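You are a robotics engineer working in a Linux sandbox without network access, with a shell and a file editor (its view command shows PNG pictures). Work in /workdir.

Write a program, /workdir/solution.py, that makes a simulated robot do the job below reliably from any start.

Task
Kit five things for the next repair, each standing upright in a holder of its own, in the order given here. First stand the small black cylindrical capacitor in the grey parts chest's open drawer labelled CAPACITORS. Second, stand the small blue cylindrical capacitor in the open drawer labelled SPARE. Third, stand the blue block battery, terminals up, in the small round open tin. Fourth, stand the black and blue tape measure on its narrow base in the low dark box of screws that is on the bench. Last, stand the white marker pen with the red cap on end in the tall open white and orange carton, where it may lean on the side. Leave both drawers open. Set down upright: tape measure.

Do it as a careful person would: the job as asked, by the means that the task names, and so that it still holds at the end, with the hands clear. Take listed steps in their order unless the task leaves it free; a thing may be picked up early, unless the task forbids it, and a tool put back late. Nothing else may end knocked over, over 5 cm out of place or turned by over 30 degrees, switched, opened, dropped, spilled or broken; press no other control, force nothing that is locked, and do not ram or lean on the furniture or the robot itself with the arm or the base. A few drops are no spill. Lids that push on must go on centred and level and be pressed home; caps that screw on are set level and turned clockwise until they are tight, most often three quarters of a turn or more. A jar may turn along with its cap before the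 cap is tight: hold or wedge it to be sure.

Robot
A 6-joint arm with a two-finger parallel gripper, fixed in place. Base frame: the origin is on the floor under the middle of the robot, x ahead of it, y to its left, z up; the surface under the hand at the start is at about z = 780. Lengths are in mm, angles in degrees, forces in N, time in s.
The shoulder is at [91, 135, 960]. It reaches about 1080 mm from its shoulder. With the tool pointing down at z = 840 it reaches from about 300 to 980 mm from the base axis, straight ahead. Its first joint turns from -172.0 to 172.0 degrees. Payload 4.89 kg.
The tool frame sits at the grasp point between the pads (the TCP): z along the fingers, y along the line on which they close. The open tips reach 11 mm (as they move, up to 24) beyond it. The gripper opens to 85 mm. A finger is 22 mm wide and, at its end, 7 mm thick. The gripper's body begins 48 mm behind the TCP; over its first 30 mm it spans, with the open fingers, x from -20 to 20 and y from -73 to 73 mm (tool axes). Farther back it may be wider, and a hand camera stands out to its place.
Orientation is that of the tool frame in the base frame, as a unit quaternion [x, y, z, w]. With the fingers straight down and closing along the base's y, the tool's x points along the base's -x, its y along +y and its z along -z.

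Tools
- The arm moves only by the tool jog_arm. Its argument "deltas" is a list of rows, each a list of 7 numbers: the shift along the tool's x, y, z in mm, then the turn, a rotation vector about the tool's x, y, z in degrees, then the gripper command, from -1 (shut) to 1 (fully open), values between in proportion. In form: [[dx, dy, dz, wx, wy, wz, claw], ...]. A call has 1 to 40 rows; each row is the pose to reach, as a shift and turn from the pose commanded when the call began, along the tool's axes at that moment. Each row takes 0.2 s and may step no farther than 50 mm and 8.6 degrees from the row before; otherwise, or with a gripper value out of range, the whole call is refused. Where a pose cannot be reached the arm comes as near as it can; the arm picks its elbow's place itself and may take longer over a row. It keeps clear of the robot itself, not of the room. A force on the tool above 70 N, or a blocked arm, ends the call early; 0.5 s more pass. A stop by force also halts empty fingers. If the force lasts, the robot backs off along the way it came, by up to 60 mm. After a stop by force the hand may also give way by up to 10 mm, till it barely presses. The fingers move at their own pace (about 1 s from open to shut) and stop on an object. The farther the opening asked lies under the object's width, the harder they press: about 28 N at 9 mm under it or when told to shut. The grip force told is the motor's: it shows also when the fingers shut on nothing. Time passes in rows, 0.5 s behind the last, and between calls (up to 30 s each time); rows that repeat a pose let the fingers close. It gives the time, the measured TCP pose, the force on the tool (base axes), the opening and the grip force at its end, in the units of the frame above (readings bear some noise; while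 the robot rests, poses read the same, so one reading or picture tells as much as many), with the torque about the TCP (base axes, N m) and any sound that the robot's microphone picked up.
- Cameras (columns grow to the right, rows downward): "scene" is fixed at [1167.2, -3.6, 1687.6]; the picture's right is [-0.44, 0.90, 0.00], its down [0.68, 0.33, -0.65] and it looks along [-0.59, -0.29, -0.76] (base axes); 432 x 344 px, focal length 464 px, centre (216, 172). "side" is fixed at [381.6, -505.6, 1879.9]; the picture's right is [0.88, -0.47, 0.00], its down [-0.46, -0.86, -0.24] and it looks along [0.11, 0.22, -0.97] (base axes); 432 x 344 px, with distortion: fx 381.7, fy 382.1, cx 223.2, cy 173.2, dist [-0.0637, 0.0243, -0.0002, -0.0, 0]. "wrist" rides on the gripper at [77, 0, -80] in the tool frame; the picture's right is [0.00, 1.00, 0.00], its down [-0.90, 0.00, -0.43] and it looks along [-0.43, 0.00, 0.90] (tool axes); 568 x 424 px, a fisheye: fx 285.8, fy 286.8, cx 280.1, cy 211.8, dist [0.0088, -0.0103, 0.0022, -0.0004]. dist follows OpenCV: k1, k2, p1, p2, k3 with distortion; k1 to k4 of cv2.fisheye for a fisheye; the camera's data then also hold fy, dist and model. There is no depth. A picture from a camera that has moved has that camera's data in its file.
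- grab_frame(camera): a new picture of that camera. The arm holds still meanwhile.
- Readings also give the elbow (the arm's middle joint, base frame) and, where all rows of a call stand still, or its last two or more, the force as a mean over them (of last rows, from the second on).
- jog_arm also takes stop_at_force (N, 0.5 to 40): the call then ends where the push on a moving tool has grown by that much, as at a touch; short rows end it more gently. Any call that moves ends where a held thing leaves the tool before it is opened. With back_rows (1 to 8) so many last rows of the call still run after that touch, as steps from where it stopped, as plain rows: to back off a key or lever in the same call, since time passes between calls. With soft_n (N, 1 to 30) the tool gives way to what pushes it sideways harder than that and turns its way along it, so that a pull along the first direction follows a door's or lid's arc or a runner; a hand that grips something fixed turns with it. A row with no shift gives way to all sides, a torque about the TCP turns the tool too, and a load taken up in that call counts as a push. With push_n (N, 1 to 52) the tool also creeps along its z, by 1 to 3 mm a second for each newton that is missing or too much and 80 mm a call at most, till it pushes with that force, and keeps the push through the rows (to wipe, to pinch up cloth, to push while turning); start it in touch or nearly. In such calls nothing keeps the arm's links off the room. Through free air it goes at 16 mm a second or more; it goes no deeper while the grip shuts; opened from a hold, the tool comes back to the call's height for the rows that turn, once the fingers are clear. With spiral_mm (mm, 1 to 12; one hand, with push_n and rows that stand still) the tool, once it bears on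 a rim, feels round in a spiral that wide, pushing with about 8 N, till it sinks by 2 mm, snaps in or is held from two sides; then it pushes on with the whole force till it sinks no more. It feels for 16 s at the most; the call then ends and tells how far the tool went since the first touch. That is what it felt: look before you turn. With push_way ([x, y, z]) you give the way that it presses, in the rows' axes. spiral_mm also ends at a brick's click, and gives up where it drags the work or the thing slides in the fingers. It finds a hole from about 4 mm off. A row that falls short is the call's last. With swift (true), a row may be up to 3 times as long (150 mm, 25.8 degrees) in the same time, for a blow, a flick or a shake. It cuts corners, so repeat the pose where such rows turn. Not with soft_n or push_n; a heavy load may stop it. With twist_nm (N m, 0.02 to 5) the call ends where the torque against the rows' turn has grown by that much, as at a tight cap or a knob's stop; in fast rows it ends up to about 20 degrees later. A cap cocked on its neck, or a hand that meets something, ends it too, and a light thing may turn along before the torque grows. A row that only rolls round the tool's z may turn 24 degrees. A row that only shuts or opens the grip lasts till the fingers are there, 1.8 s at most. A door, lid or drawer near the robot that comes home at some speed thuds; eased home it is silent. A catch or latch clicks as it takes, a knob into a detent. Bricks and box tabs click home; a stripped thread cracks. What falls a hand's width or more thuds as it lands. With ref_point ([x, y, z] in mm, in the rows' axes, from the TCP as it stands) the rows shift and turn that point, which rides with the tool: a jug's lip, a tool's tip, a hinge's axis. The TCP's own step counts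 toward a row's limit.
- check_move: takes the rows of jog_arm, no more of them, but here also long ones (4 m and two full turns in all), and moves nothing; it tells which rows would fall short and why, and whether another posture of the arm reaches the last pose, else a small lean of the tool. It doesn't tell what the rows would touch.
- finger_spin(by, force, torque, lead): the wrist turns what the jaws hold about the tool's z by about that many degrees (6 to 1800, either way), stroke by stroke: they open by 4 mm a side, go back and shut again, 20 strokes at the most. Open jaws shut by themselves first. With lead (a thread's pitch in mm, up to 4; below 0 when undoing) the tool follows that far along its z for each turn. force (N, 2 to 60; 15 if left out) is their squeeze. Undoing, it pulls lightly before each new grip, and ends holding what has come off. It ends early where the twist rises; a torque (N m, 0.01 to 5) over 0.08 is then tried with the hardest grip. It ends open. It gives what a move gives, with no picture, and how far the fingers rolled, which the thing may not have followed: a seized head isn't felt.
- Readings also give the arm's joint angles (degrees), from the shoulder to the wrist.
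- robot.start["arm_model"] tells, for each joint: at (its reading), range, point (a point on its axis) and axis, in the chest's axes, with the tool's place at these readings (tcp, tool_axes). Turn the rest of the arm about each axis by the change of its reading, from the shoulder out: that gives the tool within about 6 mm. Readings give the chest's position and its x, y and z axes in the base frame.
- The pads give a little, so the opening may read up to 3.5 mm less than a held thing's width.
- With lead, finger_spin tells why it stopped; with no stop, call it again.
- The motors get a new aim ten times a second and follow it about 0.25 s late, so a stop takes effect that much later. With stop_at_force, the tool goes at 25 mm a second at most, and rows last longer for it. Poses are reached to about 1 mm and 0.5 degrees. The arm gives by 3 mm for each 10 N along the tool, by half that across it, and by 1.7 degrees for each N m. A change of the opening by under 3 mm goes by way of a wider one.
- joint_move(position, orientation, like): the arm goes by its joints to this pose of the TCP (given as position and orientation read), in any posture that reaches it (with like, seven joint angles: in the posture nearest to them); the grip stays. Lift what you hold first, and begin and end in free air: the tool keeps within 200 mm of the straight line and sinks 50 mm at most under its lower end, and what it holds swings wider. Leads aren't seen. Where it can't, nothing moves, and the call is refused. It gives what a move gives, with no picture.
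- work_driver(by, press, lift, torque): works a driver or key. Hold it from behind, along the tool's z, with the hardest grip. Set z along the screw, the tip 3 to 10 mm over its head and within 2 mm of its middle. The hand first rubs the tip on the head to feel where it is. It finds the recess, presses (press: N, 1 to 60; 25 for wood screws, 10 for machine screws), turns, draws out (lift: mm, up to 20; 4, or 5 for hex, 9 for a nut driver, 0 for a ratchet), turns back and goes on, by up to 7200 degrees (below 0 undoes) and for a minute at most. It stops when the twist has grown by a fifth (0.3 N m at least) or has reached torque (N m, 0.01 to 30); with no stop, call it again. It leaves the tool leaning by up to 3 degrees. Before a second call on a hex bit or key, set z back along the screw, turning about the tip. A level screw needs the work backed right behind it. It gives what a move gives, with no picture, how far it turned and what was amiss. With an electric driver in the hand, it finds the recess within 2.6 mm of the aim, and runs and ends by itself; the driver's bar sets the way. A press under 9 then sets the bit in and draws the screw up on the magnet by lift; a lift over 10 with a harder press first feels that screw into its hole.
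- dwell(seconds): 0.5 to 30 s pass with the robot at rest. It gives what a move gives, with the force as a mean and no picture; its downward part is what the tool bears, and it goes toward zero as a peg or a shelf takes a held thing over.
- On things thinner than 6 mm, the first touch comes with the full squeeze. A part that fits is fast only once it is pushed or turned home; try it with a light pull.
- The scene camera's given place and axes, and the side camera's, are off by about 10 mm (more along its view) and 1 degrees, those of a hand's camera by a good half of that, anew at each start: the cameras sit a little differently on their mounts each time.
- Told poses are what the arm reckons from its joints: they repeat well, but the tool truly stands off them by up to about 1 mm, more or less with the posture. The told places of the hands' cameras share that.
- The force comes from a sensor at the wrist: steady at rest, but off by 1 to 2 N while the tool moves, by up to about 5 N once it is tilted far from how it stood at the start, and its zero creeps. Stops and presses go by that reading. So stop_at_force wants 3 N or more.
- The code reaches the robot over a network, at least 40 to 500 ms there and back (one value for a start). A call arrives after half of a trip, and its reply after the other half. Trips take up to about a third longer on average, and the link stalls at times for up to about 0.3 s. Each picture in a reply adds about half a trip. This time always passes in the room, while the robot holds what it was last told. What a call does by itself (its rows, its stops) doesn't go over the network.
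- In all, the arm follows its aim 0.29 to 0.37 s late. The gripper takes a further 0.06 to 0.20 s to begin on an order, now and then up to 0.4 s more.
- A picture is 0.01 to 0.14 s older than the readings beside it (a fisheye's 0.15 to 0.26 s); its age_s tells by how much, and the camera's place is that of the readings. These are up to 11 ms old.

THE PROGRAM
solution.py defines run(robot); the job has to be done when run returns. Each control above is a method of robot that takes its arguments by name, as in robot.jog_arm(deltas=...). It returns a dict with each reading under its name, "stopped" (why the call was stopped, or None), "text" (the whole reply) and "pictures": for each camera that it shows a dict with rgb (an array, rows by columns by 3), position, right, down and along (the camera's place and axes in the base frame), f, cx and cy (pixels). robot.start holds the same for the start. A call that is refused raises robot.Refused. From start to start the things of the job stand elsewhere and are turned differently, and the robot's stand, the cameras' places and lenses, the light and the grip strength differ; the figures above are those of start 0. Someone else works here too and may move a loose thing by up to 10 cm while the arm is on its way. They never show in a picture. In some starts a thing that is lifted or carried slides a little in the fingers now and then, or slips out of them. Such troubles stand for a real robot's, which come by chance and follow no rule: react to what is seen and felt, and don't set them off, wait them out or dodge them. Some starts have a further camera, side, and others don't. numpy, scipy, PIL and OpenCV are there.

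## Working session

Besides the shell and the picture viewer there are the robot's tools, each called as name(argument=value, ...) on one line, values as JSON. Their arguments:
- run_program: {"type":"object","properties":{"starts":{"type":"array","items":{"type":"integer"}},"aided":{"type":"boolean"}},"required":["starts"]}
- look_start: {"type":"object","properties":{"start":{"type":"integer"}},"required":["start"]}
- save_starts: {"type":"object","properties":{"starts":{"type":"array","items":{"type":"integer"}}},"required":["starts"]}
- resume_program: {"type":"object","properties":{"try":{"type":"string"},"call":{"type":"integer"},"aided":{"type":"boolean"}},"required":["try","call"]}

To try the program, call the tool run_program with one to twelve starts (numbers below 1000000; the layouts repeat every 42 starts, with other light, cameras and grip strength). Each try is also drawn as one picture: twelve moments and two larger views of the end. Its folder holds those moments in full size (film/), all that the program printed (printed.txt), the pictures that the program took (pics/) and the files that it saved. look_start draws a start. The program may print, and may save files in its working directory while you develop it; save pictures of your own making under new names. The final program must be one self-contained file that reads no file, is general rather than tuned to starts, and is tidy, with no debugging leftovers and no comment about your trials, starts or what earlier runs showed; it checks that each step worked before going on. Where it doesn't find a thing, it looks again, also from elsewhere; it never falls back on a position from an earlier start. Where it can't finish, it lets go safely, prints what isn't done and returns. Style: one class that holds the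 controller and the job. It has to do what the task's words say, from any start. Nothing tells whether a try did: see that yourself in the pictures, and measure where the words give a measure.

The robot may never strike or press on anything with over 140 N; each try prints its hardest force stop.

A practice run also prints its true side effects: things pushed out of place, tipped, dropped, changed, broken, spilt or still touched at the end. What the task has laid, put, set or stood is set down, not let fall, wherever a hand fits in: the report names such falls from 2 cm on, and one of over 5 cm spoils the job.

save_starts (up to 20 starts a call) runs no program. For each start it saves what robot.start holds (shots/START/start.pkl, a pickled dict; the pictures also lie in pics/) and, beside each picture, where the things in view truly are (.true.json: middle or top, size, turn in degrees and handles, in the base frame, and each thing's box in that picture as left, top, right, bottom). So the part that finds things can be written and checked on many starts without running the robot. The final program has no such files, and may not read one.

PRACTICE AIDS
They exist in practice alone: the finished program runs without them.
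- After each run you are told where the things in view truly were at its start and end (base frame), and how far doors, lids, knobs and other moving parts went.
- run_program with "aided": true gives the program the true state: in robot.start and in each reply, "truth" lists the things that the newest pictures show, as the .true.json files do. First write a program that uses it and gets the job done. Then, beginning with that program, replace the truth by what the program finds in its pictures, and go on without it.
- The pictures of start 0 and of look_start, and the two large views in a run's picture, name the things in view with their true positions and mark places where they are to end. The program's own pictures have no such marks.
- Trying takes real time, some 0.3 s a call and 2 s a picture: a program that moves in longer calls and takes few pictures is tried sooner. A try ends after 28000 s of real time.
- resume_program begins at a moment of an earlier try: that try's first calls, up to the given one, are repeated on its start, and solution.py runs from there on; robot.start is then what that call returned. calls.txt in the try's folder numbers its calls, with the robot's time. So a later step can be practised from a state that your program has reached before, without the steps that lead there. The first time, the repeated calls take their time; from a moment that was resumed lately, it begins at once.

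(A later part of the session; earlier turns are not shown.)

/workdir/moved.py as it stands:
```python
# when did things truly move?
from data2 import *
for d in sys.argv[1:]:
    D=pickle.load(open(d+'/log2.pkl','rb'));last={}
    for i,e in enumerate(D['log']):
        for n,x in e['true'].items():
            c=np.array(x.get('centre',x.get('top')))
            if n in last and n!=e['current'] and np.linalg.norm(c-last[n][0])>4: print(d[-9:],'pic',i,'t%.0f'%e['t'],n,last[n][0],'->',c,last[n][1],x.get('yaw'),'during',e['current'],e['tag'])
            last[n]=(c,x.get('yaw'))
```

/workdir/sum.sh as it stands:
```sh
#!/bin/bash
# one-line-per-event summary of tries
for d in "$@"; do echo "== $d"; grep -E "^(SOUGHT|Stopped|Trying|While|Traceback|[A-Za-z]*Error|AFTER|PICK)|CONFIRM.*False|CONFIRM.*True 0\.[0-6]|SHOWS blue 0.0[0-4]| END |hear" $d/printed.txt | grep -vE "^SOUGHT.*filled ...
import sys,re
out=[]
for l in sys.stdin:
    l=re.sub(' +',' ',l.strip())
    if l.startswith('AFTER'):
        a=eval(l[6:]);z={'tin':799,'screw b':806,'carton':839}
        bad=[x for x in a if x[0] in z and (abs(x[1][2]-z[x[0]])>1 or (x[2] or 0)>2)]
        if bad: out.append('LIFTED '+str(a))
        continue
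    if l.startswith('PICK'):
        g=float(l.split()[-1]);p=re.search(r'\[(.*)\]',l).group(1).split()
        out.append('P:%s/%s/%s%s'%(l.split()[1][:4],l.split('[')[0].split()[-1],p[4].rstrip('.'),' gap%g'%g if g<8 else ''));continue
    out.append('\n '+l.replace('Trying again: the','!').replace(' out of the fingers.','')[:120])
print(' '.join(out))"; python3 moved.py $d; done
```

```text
truly, at the end (base frame, mm): capacitor middle [723.0, -567.0, 919.0], turned 59.0 degrees; capacitors drawer top [729.0, -572.0, 900.0], turned -135.0 degrees; capacitor middle [589.0, -702.0, 919.0], turned -68.0 degrees; spare drawer top [594.0, -707.0, 900.0], turned -135.0 degrees; block battery middle [390.0, -412.0, 806.0], turned 95.0 degrees; small tin middle [389.0, -411.0, 799.0], turned -19.0 degrees; tape measure middle [551.0, -151.0, 816.0], turned 32.0 degrees; box of wood screws middle [551.0, -152.0, 806.0], turned 32.0 degrees; marker pen middle [592.0, -236.0, 850.0], turned 49.0 degrees; light bulb box middle [590.0, -242.0, 839.0], turned 80.0 degrees; wooden stand middle [1846.0, 626.0, 415.0], turned -76.0 degrees; paint brush middle [445.0, -579.0, 787.0], turned -47.0 degrees
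truly, parts that move: air heat knob turns from 0 (shut) to 270 (open) degrees: 0 at the start, 0 to 0 on the way, 0 at the end; air flow knob turns from 0 (shut) to 270 (open) degrees: 135 at the start, 135 to 135 on the way, 135 at the end; iron heat knob turns from 0 (shut) to 270 (open) degrees: 0 at the start, 0 to 0 on the way, 0 at the end; alcohol spray bottle trigger turns from 0 (shut) to 20 (open) degrees: -0 at the start, -0 to -0 on the way, -0 at the end; right bench drawer slides from 0 (shut) to 300 (open) mm: 0 at the start, 0 to 0 on the way, 0 at the end; capacitors drawer slides from 0 (shut) to 105 (open) mm: 105 at the start, 104.9 to 105 on the way, 104.9 at the end; spare drawer slides from 0 (shut) to 105 (open) mm: 105 at the start, 105 to 105 on the way, 105 at the end; cells drawer slides from 0 (shut) to 105 (open) mm: 0 at the start, 0 to 0 on the way, 0 at the end



















































































































































































































































































































































































































































































































































































































































































































































































































































































































































































































































































































































































































































































































































































































































































































































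














































































































































































































































































































































































































































































































































































































































































































































































































































































































































































































































.

start 103: the program ran to its end; ended at 1026 s after 454 calls; force stops 0; side effects: tape measure was dropped, not set down; picture: runs/021_start103/film.png
truly, at the start (base frame, mm): capacitor middle [510.0, -310.0, 798.0], turned -2.0 degrees; capacitors drawer top [693.0, -537.0, 900.0], turned -135.0 degrees; capacitor middle [363.0, -170.0, 798.0], turned 132.0 degrees; spare drawer top [559.0, -672.0, 900.0], turned -135.0 degrees; block battery middle [570.0, -189.0, 804.0], turned -157.0 degrees; small tin middle [221.0, -336.0, 799.0], turned -124.0 degrees; tape measure middle [589.0, 2.0, 813.0], turned -83.0 degrees; box of wood screws middle [428.0, -238.0, 806.0], turned 84.0 degrees; marker pen middle [723.0, 29.0, 789.0], turned 77.0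 degrees; light bulb box middle [646.0, -112.0, 839.0], turned -7.0 degrees; wooden stand middle [1811.0, 661.0, 415.0], turned -76.0 degrees
truly, at the end (base frame, mm): capacitor middle [687.0, -533.0, 919.0], turned 1.0 degrees; capacitors drawer top [693.0, -537.0, 900.0], turned -135.0 degrees; capacitor middle [553.0, -667.0, 919.0], turned -14.0 degrees; spare drawer top [559.0, -672.0, 900.0], turned -135.0 degrees; block battery middle [222.0, -338.0, 806.0], turned -145.0 degrees; small tin middle [222.0, -337.0, 799.0], turned -124.0 degrees; tape measure middle [441.0, -235.0, 816.0], turned -95.0 degrees; box of wood screws middle [428.0, -238.0, 806.0], turned 83.0 degrees; marker pen middle [647.0, -113.0, 850.0], turned 66.0 degrees; light bulb box middle [646.0, -112.0, 839.0], turned -7.0 degrees; wooden stand middle [1811.0, 661.0, 415.0], turned -76.0 degrees
truly, parts that move: air heat knob turns from 0 (shut) to 270 (open) degrees: 0 at the start, 0 to 0 on the way, 0 at the end; air flow knob turns from 0 (shut) to 270 (open) degrees: 135 at the start, 135 to 135 on the way, 135 at the end; iron heat knob turns from 0 (shut) to 270 (open) degrees: 0 at the start, 0 to 0 on the way, 0 at the end; air switch turns from -12 (shut) to 12 (open) degrees: -12 at the start, -12 to -12 on the way, -12 at the end; alcohol spray bottle trigger turns from 0 (shut) to 20 (open) degrees: -0 at the start, -0 to -0 on the way, -0 at the end; capacitors drawer slides from 0 (shut) to 105 (open) mm: 105 at the start, 104.9 to 105 on the way, 104.9 at the end; spare drawer slides from 0 (shut) to 105 (open) mm: 105 at the start, 104.9 to 105 on the way, 104.9 at the end; cells drawer slides from 0 (shut) to 105 (open) mm: 0 at the start, 0 to 0 on the way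, 0 at the end

















































































































































































































































































































































































































































































































































































































































































































































































































































































































































































































































































































































































































































































































































































































































































































































































































































































































































































































































































































































































































































































































































































































































































































































































































































































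
















































































































.

start 104: the program ran to its end; ended at 762 s after 369 calls; force stops 0; side effects: none; picture: runs/021_start104/film.png
truly, at the start (base frame, mm): capacitor middle [370.0, -320.0, 798.0], turned -36.0 degrees; capacitors drawer top [693.0, -608.0, 900.0], turned -135.0 degrees; capacitor middle [400.0, -211.0, 798.0], turned -118.0 degrees; spare drawer top [559.0, -743.0, 900.0], turned -135.0 degrees; block battery middle [439.0, -179.0, 804.0], turned -158.0 degrees; small tin middle [397.0, -428.0, 799.0], turned -166.0 degrees; tape measure middle [604.0, -85.0, 813.0], turned -3.0 degrees; box of wood screws middle [525.0, -230.0, 806.0], turned -156.0 degrees; marker pen middle [685.0, 31.0, 789.0], turned -144.0 degrees; light bulb box middle [700.0, -218.0, 839.0], turned 150.0 degrees; wooden stand middle [1811.0, 591.0, 415.0], turned -76.0 degrees
truly, at the end (base frame, mm): capacitor middle [688.0, -602.0, 919.0], turned -2.0 degrees; capacitors drawer top [693.0, -608.0, 900.0], turned -135.0 degrees; capacitor middle [553.0, -737.0, 919.0], turned 31.0 degrees; spare drawer top [559.0, -743.0, 900.0], turned -135.0 degrees; block battery middle [397.0, -428.0, 806.0], turned -176.0 degrees; small tin middle [397.0, -428.0, 799.0], turned -166.0 degrees; tape measure middle [525.0, -230.0, 816.0], turned 24.0 degrees; box of wood screws middle [525.0, -230.0, 806.0], turned -156.0 degrees; marker pen middle [690.0, -132.0, 847.0], turned 55.0 degrees; light bulb box middle [700.0, -218.0, 839.0], turned 150.0 degrees; wooden stand middle [1811.0, 591.0, 415.0], turned -76.0 degrees
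truly, parts that move: air flow knob turns from 0 (shut) to 270 (open) degrees: 135 at the start, 135 to 135 on the way, 135 at the end; iron heat knob turns from 0 (shut) to 270 (open) degrees: 0 at the start, 0 to 0 on the way, 0 at the end; air heat knob turns from 0 (shut) to 270 (open) degrees: 0 at the start, 0 to 0 on the way, 0 at the end; alcohol spray bottle trigger turns from 0 (shut) to 20 (open) degrees: -0 at the start, -0 to -0 on the way, -0 at the end; right bench drawer slides from 0 (shut) to 300 (open) mm: 0 at the start, 0 to 0 on the way, 0 at the end; capacitors drawer slides from 0 (shut) to 105 (open) mm: 105 at the start, 104.9 to 105 on the way, 104.9 at the end; spare drawer slides from 0 (shut) to 105 (open) mm: 105 at the start, 105 to 105 on the way, 105 at the end; cells drawer slides from 0 (shut) to 105 (open) mm: 0 at the start, 0 to 0 on the way, 0 at the end



















































































































































































































































































































































































































































































































































































































































































































































































































































































































































































































































































































































































































































































































































































































































































































































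














































































































































































































































































































































































































































































































































































































































































































































































































































































































































































































































.

start 105: the program ran to its end; ended at 1185 s after 498 calls; force stops 0; side effects: grease tin tipped; capacitor tipped; block battery tipped; grease tin was pushed out of place; capacitor was dropped, not set down; block battery was dropped, not set down; picture: runs/021_start105/film.png
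truly, at the start (base frame, mm): capacitor middle [265.0, -345.0, 798.0], turned 69.0 degrees; capacitors drawer top [729.0, -572.0, 900.0], turned -135.0 degrees; capacitor middle [388.0, -431.0, 798.0], turned -140.0 degrees; spare drawer top [594.0, -707.0, 900.0], turned -135.0 degrees; block battery middle [540.0, -88.0, 804.0], turned 129.0 degrees; small tin middle [302.0, -391.0, 799.0], turned -17.0 degrees; tape measure middle [682.0, 58.0, 813.0], turned -124.0 degrees; box of wood screws middle [482.0, -302.0, 806.0], turned 140.0 degrees; marker pen middle [711.0, -40.0, 789.0], turned 26.0 degrees; light bulb box middle [612.0, -157.0, 839.0], turned -22.0 degrees; wooden stand middle [1846.0, 626.0, 415.0], turned -76.0 degrees
truly, at the end (base frame, mm): capacitor middle [696.0, -660.0, 788.0], turned -46.0 degrees; capacitors drawer top [729.0, -573.0, 900.0], turned -135.0 degrees; capacitor middle [589.0, -702.0, 919.0], turned 5.0 degrees; spare drawer top [594.0, -707.0, 900.0], turned -135.0 degrees; block battery middle [268.0, -425.0, 793.0], turned 135.0 degrees; small tin middle [273.0, -420.0, 804.0], turned -45.0 degrees; tape measure middle [480.0, -303.0, 816.0], turned -42.0 degrees; box of wood screws middle [480.0, -303.0, 806.0], turned 139.0 degrees; marker pen middle [559.0, -158.0, 850.0], turned 18.0 degrees; light bulb box middle [560.0, -160.0, 839.0], turned -16.0 degrees; wooden stand middle [1846.0, 626.0, 415.0], turned -76.0 degrees
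truly, parts that move: air heat knob turns from 0 (shut) to 270 (open) degrees: 0 at the start, 0 to 0 on the way, 0 at the end; air flow knob turns from 0 (shut) to 270 (open) degrees: 135 at the start, 135 to 135 on the way, 135 at the end; iron heat knob turns from 0 (shut) to 270 (open) degrees: 0 at the start, 0 to 0 on the way, 0 at the end; air switch turns from -12 (shut) to 12 (open) degrees: -12 at the start, -12 to -12 on the way, -12 at the end; alcohol spray bottle trigger turns from 0 (shut) to 20 (open) degrees: -0 at the start, -0 to -0 on the way, -0 at the end; right bench drawer slides from 0 (shut) to 300 (open) mm: 0 at the start, 0 to 0 on the way, 0 at the end; capacitors drawer slides from 0 (shut) to 105 (open) mm: 105 at the start, 104.8 to 105 on the way, 104.8 at the end; spare drawer slides from 0 (shut) to 105 (open) mm: 105 at the start, 104.9 to 105 on the way, 104.9 at the end




































































































































































































































































































































































































































































































































































































































































































































































































































































































































































































































































































































































































































































































































































































































































































































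





























































































































































































































































































































































































































































































































































































































































































































































































































































































































































































































































.

start 106: the program ran to its end; ended at 665 s after 301 calls; force stops 0; side effects: none; picture: runs/021_start106/film.png
truly, at the start (base frame, mm): capacitor middle [438.0, -149.0, 798.0], turned -35.0 degrees; capacitors drawer top [729.0, -572.0, 900.0], turned -135.0 degrees; capacitor middle [401.0, -371.0, 798.0], turned -162.0 degrees; spare drawer top [594.0, -707.0, 900.0], turned -135.0 degrees; block battery middle [594.0, -358.0, 804.0], turned 125.0 degrees; small tin middle [482.0, -474.0, 799.0], turned 36.0 degrees; tape measure middle [687.0, -239.0, 813.0], turned 10.0 degrees; box of wood screws middle [472.0, -281.0, 806.0], turned -107.0 degrees; marker pen middle [747.0, 50.0, 789.0], turned -27.0 degrees; light bulb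 box middle [849.0, -56.0, 839.0], turned -7.0 degrees; wooden stand middle [1846.0, 626.0, 415.0], turned -76.0 degrees; charging plug middle [652.0, -436.0, 784.0], turned 150.0 degrees
truly, at the end (base frame, mm): capacitor middle [722.0, -568.0, 919.0], turned -21.0 degrees; capacitors drawer top [729.0, -572.0, 900.0], turned -135.0 degrees; capacitor middle [588.0, -703.0, 919.0], turned -107.0 degrees; spare drawer top [594.0, -707.0, 900.0], turned -135.0 degrees; block battery middle [483.0, -476.0, 806.0], turned 4.0 degrees; small tin middle [483.0, -475.0, 799.0], turned 36.0 degrees; tape measure middle [474.0, -282.0, 816.0], turned 73.0 degrees; box of wood screws middle [472.0, -281.0, 806.0], turned -107.0 degrees; marker pen middle [849.0, -57.0, 850.0], turned 100.0 degrees; light bulb box middle [849.0, -56.0, 839.0], turned -7.0 degrees; wooden stand middle [1846.0, 626.0, 415.0], turned -76.0 degrees; charging plug middle [651.0, -437.0, 784.0], turned 150.0 degrees
truly, parts that move: air heat knob turns from 0 (shut) to 270 (open) degrees: 0 at the start, 0 to 0 on the way, 0 at the end; air flow knob turns from 0 (shut) to 270 (open) degrees: 135 at the start, 135 to 135 on the way, 135 at the end; iron heat knob turns from 0 (shut) to 270 (open) degrees: 0 at the start, 0 to 0 on the way, 0 at the end; alcohol spray bottle trigger turns from 0 (shut) to 20 (open) degrees: -0 at the start, -0 to -0 on the way, -0 at the end; capacitors drawer slides from 0 (shut) to 105 (open) mm: 105 at the start, 104.9 to 105 on the way, 104.9 at the end; spare drawer slides from 0 (shut) to 105 (open) mm: 105 at the start, 105 to 105 on the way, 105 at the end; cells drawer slides from 0 (shut) to 105 (open) mm: 0 at the start, 0 to 0 on the way, 0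 at the end; resistors drawer slides from 0 (shut) to 105 (open) mm: 0 at the start, 0 to 0 on the way, 0 at the end











































































































































































































































































































































































































































































































































































































































































































































































































































































































































































































































































































































































































































































































































































































































































































































































































































































































































































































































































































































































































































































































































































































































































































































































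






















































































































































































































.

start 107: the program ran to its end; ended at 717 s after 288 calls; force stops 0; side effects: capacitor tipped; block battery tipped; block battery on the floor; block battery was dropped, not set down; capacitor was dropped, not set down; picture: runs/021_start107/film.png
truly, at the start (base frame, mm): capacitor middle [279.0, -397.0, 798.0], turned -137.0 degrees; capacitors drawer top [693.0, -608.0, 900.0], turned -135.0 degrees; capacitor middle [187.0, -392.0, 798.0], turned -139.0 degrees; spare drawer top [559.0, -743.0, 900.0], turned -135.0 degrees; block battery middle [470.0, -155.0, 804.0], turned -36.0 degrees; small tin middle [246.0, -346.0, 799.0], turned 95.0 degrees; tape measure middle [416.0, -376.0, 813.0], turned 152.0 degrees; box of wood screws middle [502.0, -426.0, 806.0], turned 54.0 degrees; marker pen middle [563.0, -71.0, 789.0], turned -37.0 degrees; light bulb box middle [741.0, -167.0, 839.0], turned 88.0 degrees
truly, at the end (base frame, mm): capacitor middle [437.0, -483.0, 788.0], turned -127.0 degrees; capacitors drawer top [693.0, -608.0, 900.0], turned -135.0 degrees; capacitor middle [553.0, -738.0, 919.0], turned 74.0 degrees; spare drawer top [559.0, -743.0, 900.0], turned -135.0 degrees; block battery middle [613.0, 142.0, 9.0], turned 30.0 degrees; small tin middle [246.0, -346.0, 799.0], turned 95.0 degrees; tape measure middle [502.0, -424.0, 816.0], turned -127.0 degrees; box of wood screws middle [502.0, -425.0, 806.0], turned 53.0 degrees; marker pen middle [741.0, -165.0, 850.0], turned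 82.0 degrees; light bulb box middle [741.0, -167.0, 839.0], turned 88.0 degrees
truly, parts that move: air heat knob turns from 0 (shut) to 270 (open) degrees: 0 at the start, 0 to 0 on the way, 0 at the end; air flow knob turns from 0 (shut) to 270 (open) degrees: 135 at the start, 135 to 135 on the way, 135 at the end; iron heat knob turns from 0 (shut) to 270 (open) degrees: 0 at the start, 0 to 0 on the way, 0 at the end; alcohol spray bottle trigger turns from 0 (shut) to 20 (open) degrees: -0 at the start, -0 to -0 on the way, -0 at the end; right bench drawer slides from 0 (shut) to 300 (open) mm: 0 at the start, 0 to 0 on the way, 0 at the end; capacitors drawer slides from 0 (shut) to 105 (open) mm: 105 at the start, 105 to 105 on the way, 105 at the end; spare drawer slides from 0 (shut) to 105 (open) mm: 105 at the start, 104.9 to 105 on the way, 104.9 at the end; cells drawer slides from 0 (shut) to 105 (open) mm: 0 at the start, 0 to 0 on the way, 0 at the end


































































































































































































































































































































































































































































































































































































































































































































































































































































































































































































































































































































































































































































































































































































































































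































































































































































































































































































































































































































































































































































































































































































































































































































































































































































































































































































































.
```

```bash
cd /workdir; for s in 100 103 104 105 107; do ./sum.sh runs/021_start$s 2>&1 | grep -v " END \|SHOWS\|stopped in row" | cut -c1-190; done
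```

```text
== runs/021_start100
P:blac/up/0 
 ! black capacitor FUMBLED at 0.37, [ 593. -182. 870.], 339 from goal. 
 SOUGHT black capacitor side [ 551. -165.5 780. 65.2] 0.83 ERR [-1. -5.5] -89.8 tilt 90 [552.0, -160.0, 788.0] P:blac/side/30 gap2.5 
 SOUGHT black capacitor side [ 648. -110.2 780. 35.4] 0.99 ERR [-5. -2.2] -86.6 tilt 90 [653.0, -108.0, 788.0] P:blac/side/-52 
 SOUGHT black capacitor up [ 650. -108.3 780. -45.5] 1.00 ERR [-0. -0.3] 0.0 tilt 0 [650.0, -108.0, 798.0] P:blac/up/0 P:blue/up/0 
 ! blue capacitor FUMBLED at 0.86, [ 578. -581. 1003.], 51 from goal. 
 SOUGHT blue capacitor up [ 568.2 -536.2 780. -45.5] 1.00 ERR [-0.8 -0.2] 0.0 tilt 0 [569.0, -536.0, 798.0] P:blue/up/30 P:blue/up/0 P:batt/up/0 
 ! battery FUMBLED at 0.55, [ 614. -159. 966.], 155 from goal. 
 SOUGHT battery side [ 530.4 -339.5 780. 43.1] 0.65 ERR [-1.6 -1.5] -86.9 tilt 90 [532.0, -338.0, 789.0] 
 SOUGHT tin up [ 583. -337. 780. -45.5] 0.88 ERR [ 0. -0.] 0.0 tilt 0 [583.0, -337.0, 799.0] 
 Stopped (going on): the hand has no room at the battery {'name': 'block battery', 'centre': [532.0, -338.0, 789.0], 'siz P:tape/up/0 
 ! tape measure FUMBLED at 0.91, [ 446. -318. 978.], 8 from goal. 
 SOUGHT tape measure side [ 466.7 -241.7 780. 70.6] 0.74 ERR [0.7 0.3] -91.4 tilt 90 [466.0, -242.0, 796.0] P:tape/side/15 
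 CONFIRM tape measure False 0.69 by [0. 0. 0.] ERR [1.1 0.3] -91.4 tilt 90 
 ! tape measure is not where it was. 
 SOUGHT tape measure side [ 466.1 -241.9 780. 71.8] 0.75 ERR [0.1 0.1] -90.2 tilt 90 [466.0, -242.0, 796.0] P:tape/side/15 
 CONFIRM tape measure True 0.56 by [-1.4 -1.4 2.8] ERR [-0.2 -1.3] -89.9 tilt 90 P:tape/side/-52 
 SOUGHT tape measure up [ 650.2 -108. 780. -28.3] 0.97 ERR [-0.8 0. ] 1.7 tilt 1 [651.0, -108.0, 813.0] P:tape/up/0 P:mark/side/-45 
 ! marker FUMBLED at 0.47, [ 593. -221. 1047.], 131 from goal. 
 SOUGHT marker side [ 599. -213.2 780. 68.9] 0.86 ERR [-1. 1.8] -0.1 tilt 54 [600.0, -215.0, 788.0] P:mark/side/-45
_start100 pic 57 t476 tin [ 581. -310.  799.] -> [ 583. -337.  799.] 65.0 80.0 during battery look_round
== runs/021_start103
P:blac/up/0 
 ! black capacitor FUMBLED at 0.71, [ 683. -527. 1001.], 7 from goal. 
 SOUGHT black capacitor side [ 638.9 -263.6 780. 44.5] 0.80 ERR [-4.1 -3.6] 89.5 tilt 90 [643.0, -260.0, 784.0] P:blac/side/0 
 SOUGHT black capacitor side [ 361.5 -387.6 780. 0.4] 1.00 ERR [-4.5 0.4] -89.6 tilt 90 [366.0, -388.0, 788.0] P:blac/side/-52 
 SOUGHT black capacitor up [ 359.9 -391.2 780. -45.5] 1.00 ERR [ 0.9 -0.2] 0.0 tilt 0 [359.0, -391.0, 798.0] P:blac/up/0 P:blue/up/0 
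 ! blue capacitor FUMBLED at 0.50, [ 430. -377. 840.], 314 from goal. 
 SOUGHT blue capacitor side [ 457.1 -446.7 780. 45.1] 0.76 ERR [-2.9 -3.7] -89.9 tilt 90 [460.0, -443.0, 784.0] P:blue/side/-52 
 SOUGHT blue capacitor up [ 361.4 -387.7 780. -45.5] 0.99 ERR [0.4 0.3] 0.0 tilt 0 [361.0, -388.0, 798.0] P:blue/up/0 P:batt/up/0 
 ! battery FUMBLED at 0.66, [ 378. -367. 902.], 159 from goal. 
 SOUGHT battery side [ 454.4 -415.9 780. -48.3] 0.94 ERR [-1.6 1.1] 89.7 tilt 90 [456.0, -417.0, 789.0] P:batt/side/0 
 CONFIRM battery False 0.00 by [0. 0. 0.] ERR [32.4 40.5] -87.4 tilt 90 
 ! battery is not where it was. 
 SOUGHT battery side [ 421.5 -454.6 780. 310.2] 0.89 ERR [-0.5 1.4] -89.8 tilt 90 [422.0, -456.0, 789.0] P:batt/side/0 P:batt/side/-52 
 ! battery slipped 
 SOUGHT battery side [ 337.1 -392. 780. 266.5] 0.95 ERR [0.1 2. ] 89.5 tilt 90 [337.0, -394.0, 789.0] P:batt/side/-52 
 SOUGHT battery up [ 359.2 -391.7 780. 27.1] 0.99 ERR [0.2 0.3] -2.9 tilt 0 [359.0, -392.0, 804.0] P:batt/up/0 P:tape/up/0 
 ! tape measure FUMBLED at 0.89, [ 434. -238. 930.], 6 from goal. 
 SOUGHT tape measure up [ 433.5 -238.5 780. 97.1] 0.95 NOT FOUND [441.0, -235.0, 816.0] P:mark/side/-45 
 ! marker FUMBLED at 0.62, [ 710. -18. 1061.], 132 from goal. 
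 SOUGHT marker side [713.4 72.7 780. 87.3] 0.96 ERR [-1.6 -0.3] -0.7 tilt 18 [715.0, 73.0, 789.0] P:mark/side/-45
== runs/021_start104
P:blac/up/5 
 ! black capacitor FUMBLED at 0.90, [ 688. -601. 1002.], 1 from goal. 
 SOUGHT black capacitor up [ 689.8 -601.4 901. -44.9] 0.90 ERR [ 0.8 -0.4] 0.0 tilt 0 [689.0, -601.0, 919.0] P:blac/up/5 gap4.5 
 ! arm did not get there. 
 SOUGHT black capacitor up [ 689.3 -601.4 901. -44.9] 0.90 ERR [ 0.3 -0.4] 0.0 tilt 0 [689.0, -601.0, 919.0] P:blac/up/5 gap4.5 P:blue/up/5 
 ! blue capacitor FUMBLED at 0.32, [ 468. -393. 866.], 352 from goal. 
 SOUGHT blue capacitor side [ 473.4 -362.5 780. -1.9] 1.00 ERR [-4.6 -0.5] 89.1 tilt 90 [478.0, -362.0, 788.0] P:blue/side/0 P:blue/side/-52 
 SOUGHT blue capacitor up [ 279. -410.3 780. -46. ] 1.00 ERR [ 0. -0.3] 0.0 tilt 0 [279.0, -410.0, 798.0] P:blue/up/5 P:batt/up/0 gap7.9 
 ! battery FUMBLED at 0.25, [ 435. -243. 920.], 189 from goal. 
 SOUGHT battery side [ 427.3 -201. 780. 292.1] 0.94 ERR [-0.7 1. ] -89.9 tilt 90 [428.0, -202.0, 789.0] P:batt/side/0 
 ! battery slipped 
 SOUGHT battery side [ 424.4 -350.5 780. 277. ] 0.93 ERR [0.4 1.5] 90.0 tilt 90 [424.0, -352.0, 789.0] P:batt/side/0 P:batt/side/-52 
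 SOUGHT battery up [ 279.9 -413.3 780. 2.2] 0.99 ERR [ 0.9 -0.3] 2.2 tilt 0 [279.0, -413.0, 804.0] P:batt/up/0 P:tape/up/0 
 ! tape measure FUMBLED at 0.70, [ 603. -175. 975.], 95 from goal. 
 SOUGHT tape measure up [ 625.5 -161.9 780. 23.2] 0.79 ERR [0.5 0.1] 0.2 tilt 1 [625.0, -162.0, 813.0] P:tape/up/0 gap2.6 P:mark/side/-45 
 ! marker FUMBLED at 0.89, [ 688. -209. 1065.], 23 from goal. 
 SOUGHT marker side [ 696.9 -192.8 780. 216.2] 0.93 NOT FOUND [690.0, -132.0, 847.0] 
 Stopped (going on): the marker is nowhere to be seen {'name': 'marker pen', 'centre': [690.0, -132.0, 847.0], 'size': [1
== runs/021_start105
P:blac/up/5 
 ! black capacitor FUMBLED at 0.94, [ 722. -567. 1002.], 1 from goal. 
 SOUGHT black capacitor up [ 723.8 -568.3 780. -46. ] 0.96 NOT FOUND [696.0, -660.0, 788.0] 
 Stopped (going on): the black capacitor is nowhere to be seen {'name': 'capacitor', 'centre': [696.0, -660.0, 788.0], 's P:blue/up/5 
 ! blue capacitor FUMBLED at 0.50, [ 489. -508. 954.], 216 from goal. 
 SOUGHT blue capacitor side [ 530.9 -439. 780. 225.9] 0.77 ERR [2.9 6. ] -89.1 tilt 90 [528.0, -445.0, 784.0] P:blue/side/-52 
 SOUGHT blue capacitor up [ 463. -410.1 780. -46. ] 0.99 ERR [ 1. -0.1] 0.0 tilt 0 [462.0, -410.0, 798.0] P:blue/up/5 P:batt/up/0 gap4.1 
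 ! battery FUMBLED at 0.99, [ 301. -390. 904.], 1 from goal. 
 SOUGHT battery up [ 301.3 -389.9 780. -50.6] 0.98 NOT FOUND [268.0, -425.0, 793.0] 
 SOUGHT tin filled [ 275.3 -420.3 780. -46. ] 0.55 ERR [ 2.3 -0.3] 0.0 tilt 91 [273.0, -420.0, 804.0] 
 Stopped (going on): the battery is nowhere to be seen {'name': 'block battery', 'centre': [268.0, -425.0, 793.0], 'size' P:tape/up/0 
 ! tape measure FUMBLED at 0.87, [ 550. -263. 989.], 77 from goal. 
 SOUGHT tape measure side [ 562.8 -279.5 780. 133.8] 0.60 ERR [0.8 0.5] 177.8 tilt 67 [562.0, -280.0, 808.0] 
 SOUGHT tin up [ 275.3 -420.3 780. -46. ] 0.99 NOT FOUND [273.0, -420.0, 804.0] 
 SOUGHT carton up [ 560.7 -159.7 780. -17.1] 0.88 ERR [0.7 0.3] -1.1 tilt 0 [560.0, -160.0, 839.0] P:tape/side/0 
 CONFIRM tape measure False 0.74 by [0. 0. 0.] ERR [0.8 0.5] 177.8 tilt 67 
 ! tape measure is not where it was. 
 SOUGHT tape measure side [ 563.6 -279.5 780. 132.8] 0.58 ERR [1.6 0.5] 176.8 tilt 67 [562.0, -280.0, 808.0] P:tape/side/0 
 CONFIRM tape measure True 0.67 by [-1.9 1.9 1.2] ERR [-0.2 2.4] 178.0 tilt 67 
 CONFIRM tape measure True 0.50 by [-0.8 -1.2 2.4] ERR [-1. 1.1] -179.6 tilt 67 
 ! fingers did not close on the tape measure. 
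 SOUGHT tape measure side [ 563.1 -278.3 780. 132.6] 0.59 ERR [2.1 0.7] 176.6 tilt 67 [561.0, -279.0, 808.0] P:tape/side/0 
 CONFIRM tape measure True 0.66 by [-2.4 1.4 2.4] ERR [-0.3 2. ] 178.9 tilt 67 
 CONFIRM tape measure True 0.54 by [-0.2 -0.8 1.2] ERR [-0.5 1.3] -179.9 tilt 67 
 ! fingers did not close on the tape measure. 
 SOUGHT tape measure side [ 562.7 -277.8 780. 225.8] 0.60 ERR [2.7 0.2] -90.2 tilt 67 [560.0, -278.0, 808.0] P:tape/side/0 
 CONFIRM tape measure True 0.51 by [-5. 0. 0.6] ERR [-2.3 0.2] -89.6 tilt 67 
 CONFIRM tape measure True 0.51 by [-2. -1. -0.7] ERR [-4.3 -0.8] -90.3 tilt 67 P:tape/side/-52 
 CONFIRM tape measure True 0.63 by [0.6 0.6 1.2] ERR [0.1 0.3] -89.9 tilt 90 
 CONFIRM tape measure True 0.67 by [ 0. -0.6 0.4] ERR [ 0.1 -0.3] -89.5 tilt 90 
 SOUGHT tape measure up [ 690.8 -186.8 780. -28.7] 0.98 ERR [0.8 0.2] 1.3 tilt 1 [690.0, -187.0, 813.0] P:tape/up/0 P:mark/side/-45 
 ! marker FUMBLED at 0.68, [ 659. -203. 1062.], 125 from goal. 
 SOUGHT marker side [ 749.5 -214.7 780. -13.7] 0.86 ERR [ 0.5 -0.7] -0.7 tilt 90 [749.0, -214.0, 791.0] P:mark/side/0 P:mark/side/-45
_start105 pic 46 t334 tin [ 302. -391.  799.] -> [ 273. -420.  804.] -17.0 -45.0 during battery look_round
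_start105 pic 77 t512 carton [ 612. -157.  839.] -> [ 560. -160.  839.] -22.0 -16.0 during tape measure look_round
== runs/021_start107
P:blac/up/5 
 ! black capacitor FUMBLED at 0.40, [ 470. -492. 942.], 240 from goal. 
 SOUGHT black capacitor side [ 432.4 -479.9 780. -36.7] 0.79 ERR [-4.6 3.1] -89.7 tilt 90 [437.0, -483.0, 788.0] 
 SOUGHT blue capacitor up [ 185.2 -391.5 780. -46. ] 0.93 ERR [-1.8 0.5] 0.0 tilt 0 [187.0, -392.0, 798.0] 
 Stopped (going on): the hand has no room at the black capacitor {'name': 'capacitor', 'centre': [437.0, -483.0, 788.0],  P:blue/up/5 
 ! blue capacitor FUMBLED at 0.49, [ 405. -483. 887.], 290 from goal. 
 SOUGHT blue capacitor side [ 320.8 -417.1 780. -55.7] 0.98 ERR [-4.2 3.9] 89.3 tilt 90 [325.0, -421.0, 788.0] P:blue/side/-52 
 SOUGHT blue capacitor up [ 363.3 -483. 780. -46. ] 1.00 ERR [-1.7 0. ] 0.0 tilt 0 [365.0, -483.0, 798.0] P:blue/up/5 P:batt/up/0 
 ! battery FUMBLED at 0.25, [ 455. -249. 912.], 232 from goal. 
 t366.0 stow creep [ 454.9 -248.8 941.6 -35.2 -0.1 0.2] off [ 0.1 0.2 -0.4] F [0.1, 0.2, 0.0] w 29.6 ['heard: thud'] 
 SOUGHT battery up [ 454.9 -249.3 780. -35.5] 0.98 NOT FOUND [613.0, 142.0, 9.0] 
 Stopped (going on): the battery is nowhere to be seen {'name': 'block battery', 'centre': [613.0, 142.0, 9.0], 'size': [ P:tape/up/0 
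 ! tape measure FUMBLED at 0.72, [ 462. -337. 931.], 95 from goal. 
 SOUGHT tape measure up [ 427.3 -332.9 780. 56.3] 0.95 ERR [-1.7 0.1] 0.3 tilt 1 [429.0, -333.0, 813.0] P:tape/up/0 
 ! marker FUMBLED at 0.67, [ 749. -71. 1064.], 113 from goal. 
 SOUGHT marker side [738.5 12.4 780. 269.3] 0.94 ERR [-0.5 0.4] -0.7 tilt 0 [739.0, 12.0, 789.0] P:mark/side/-45
```

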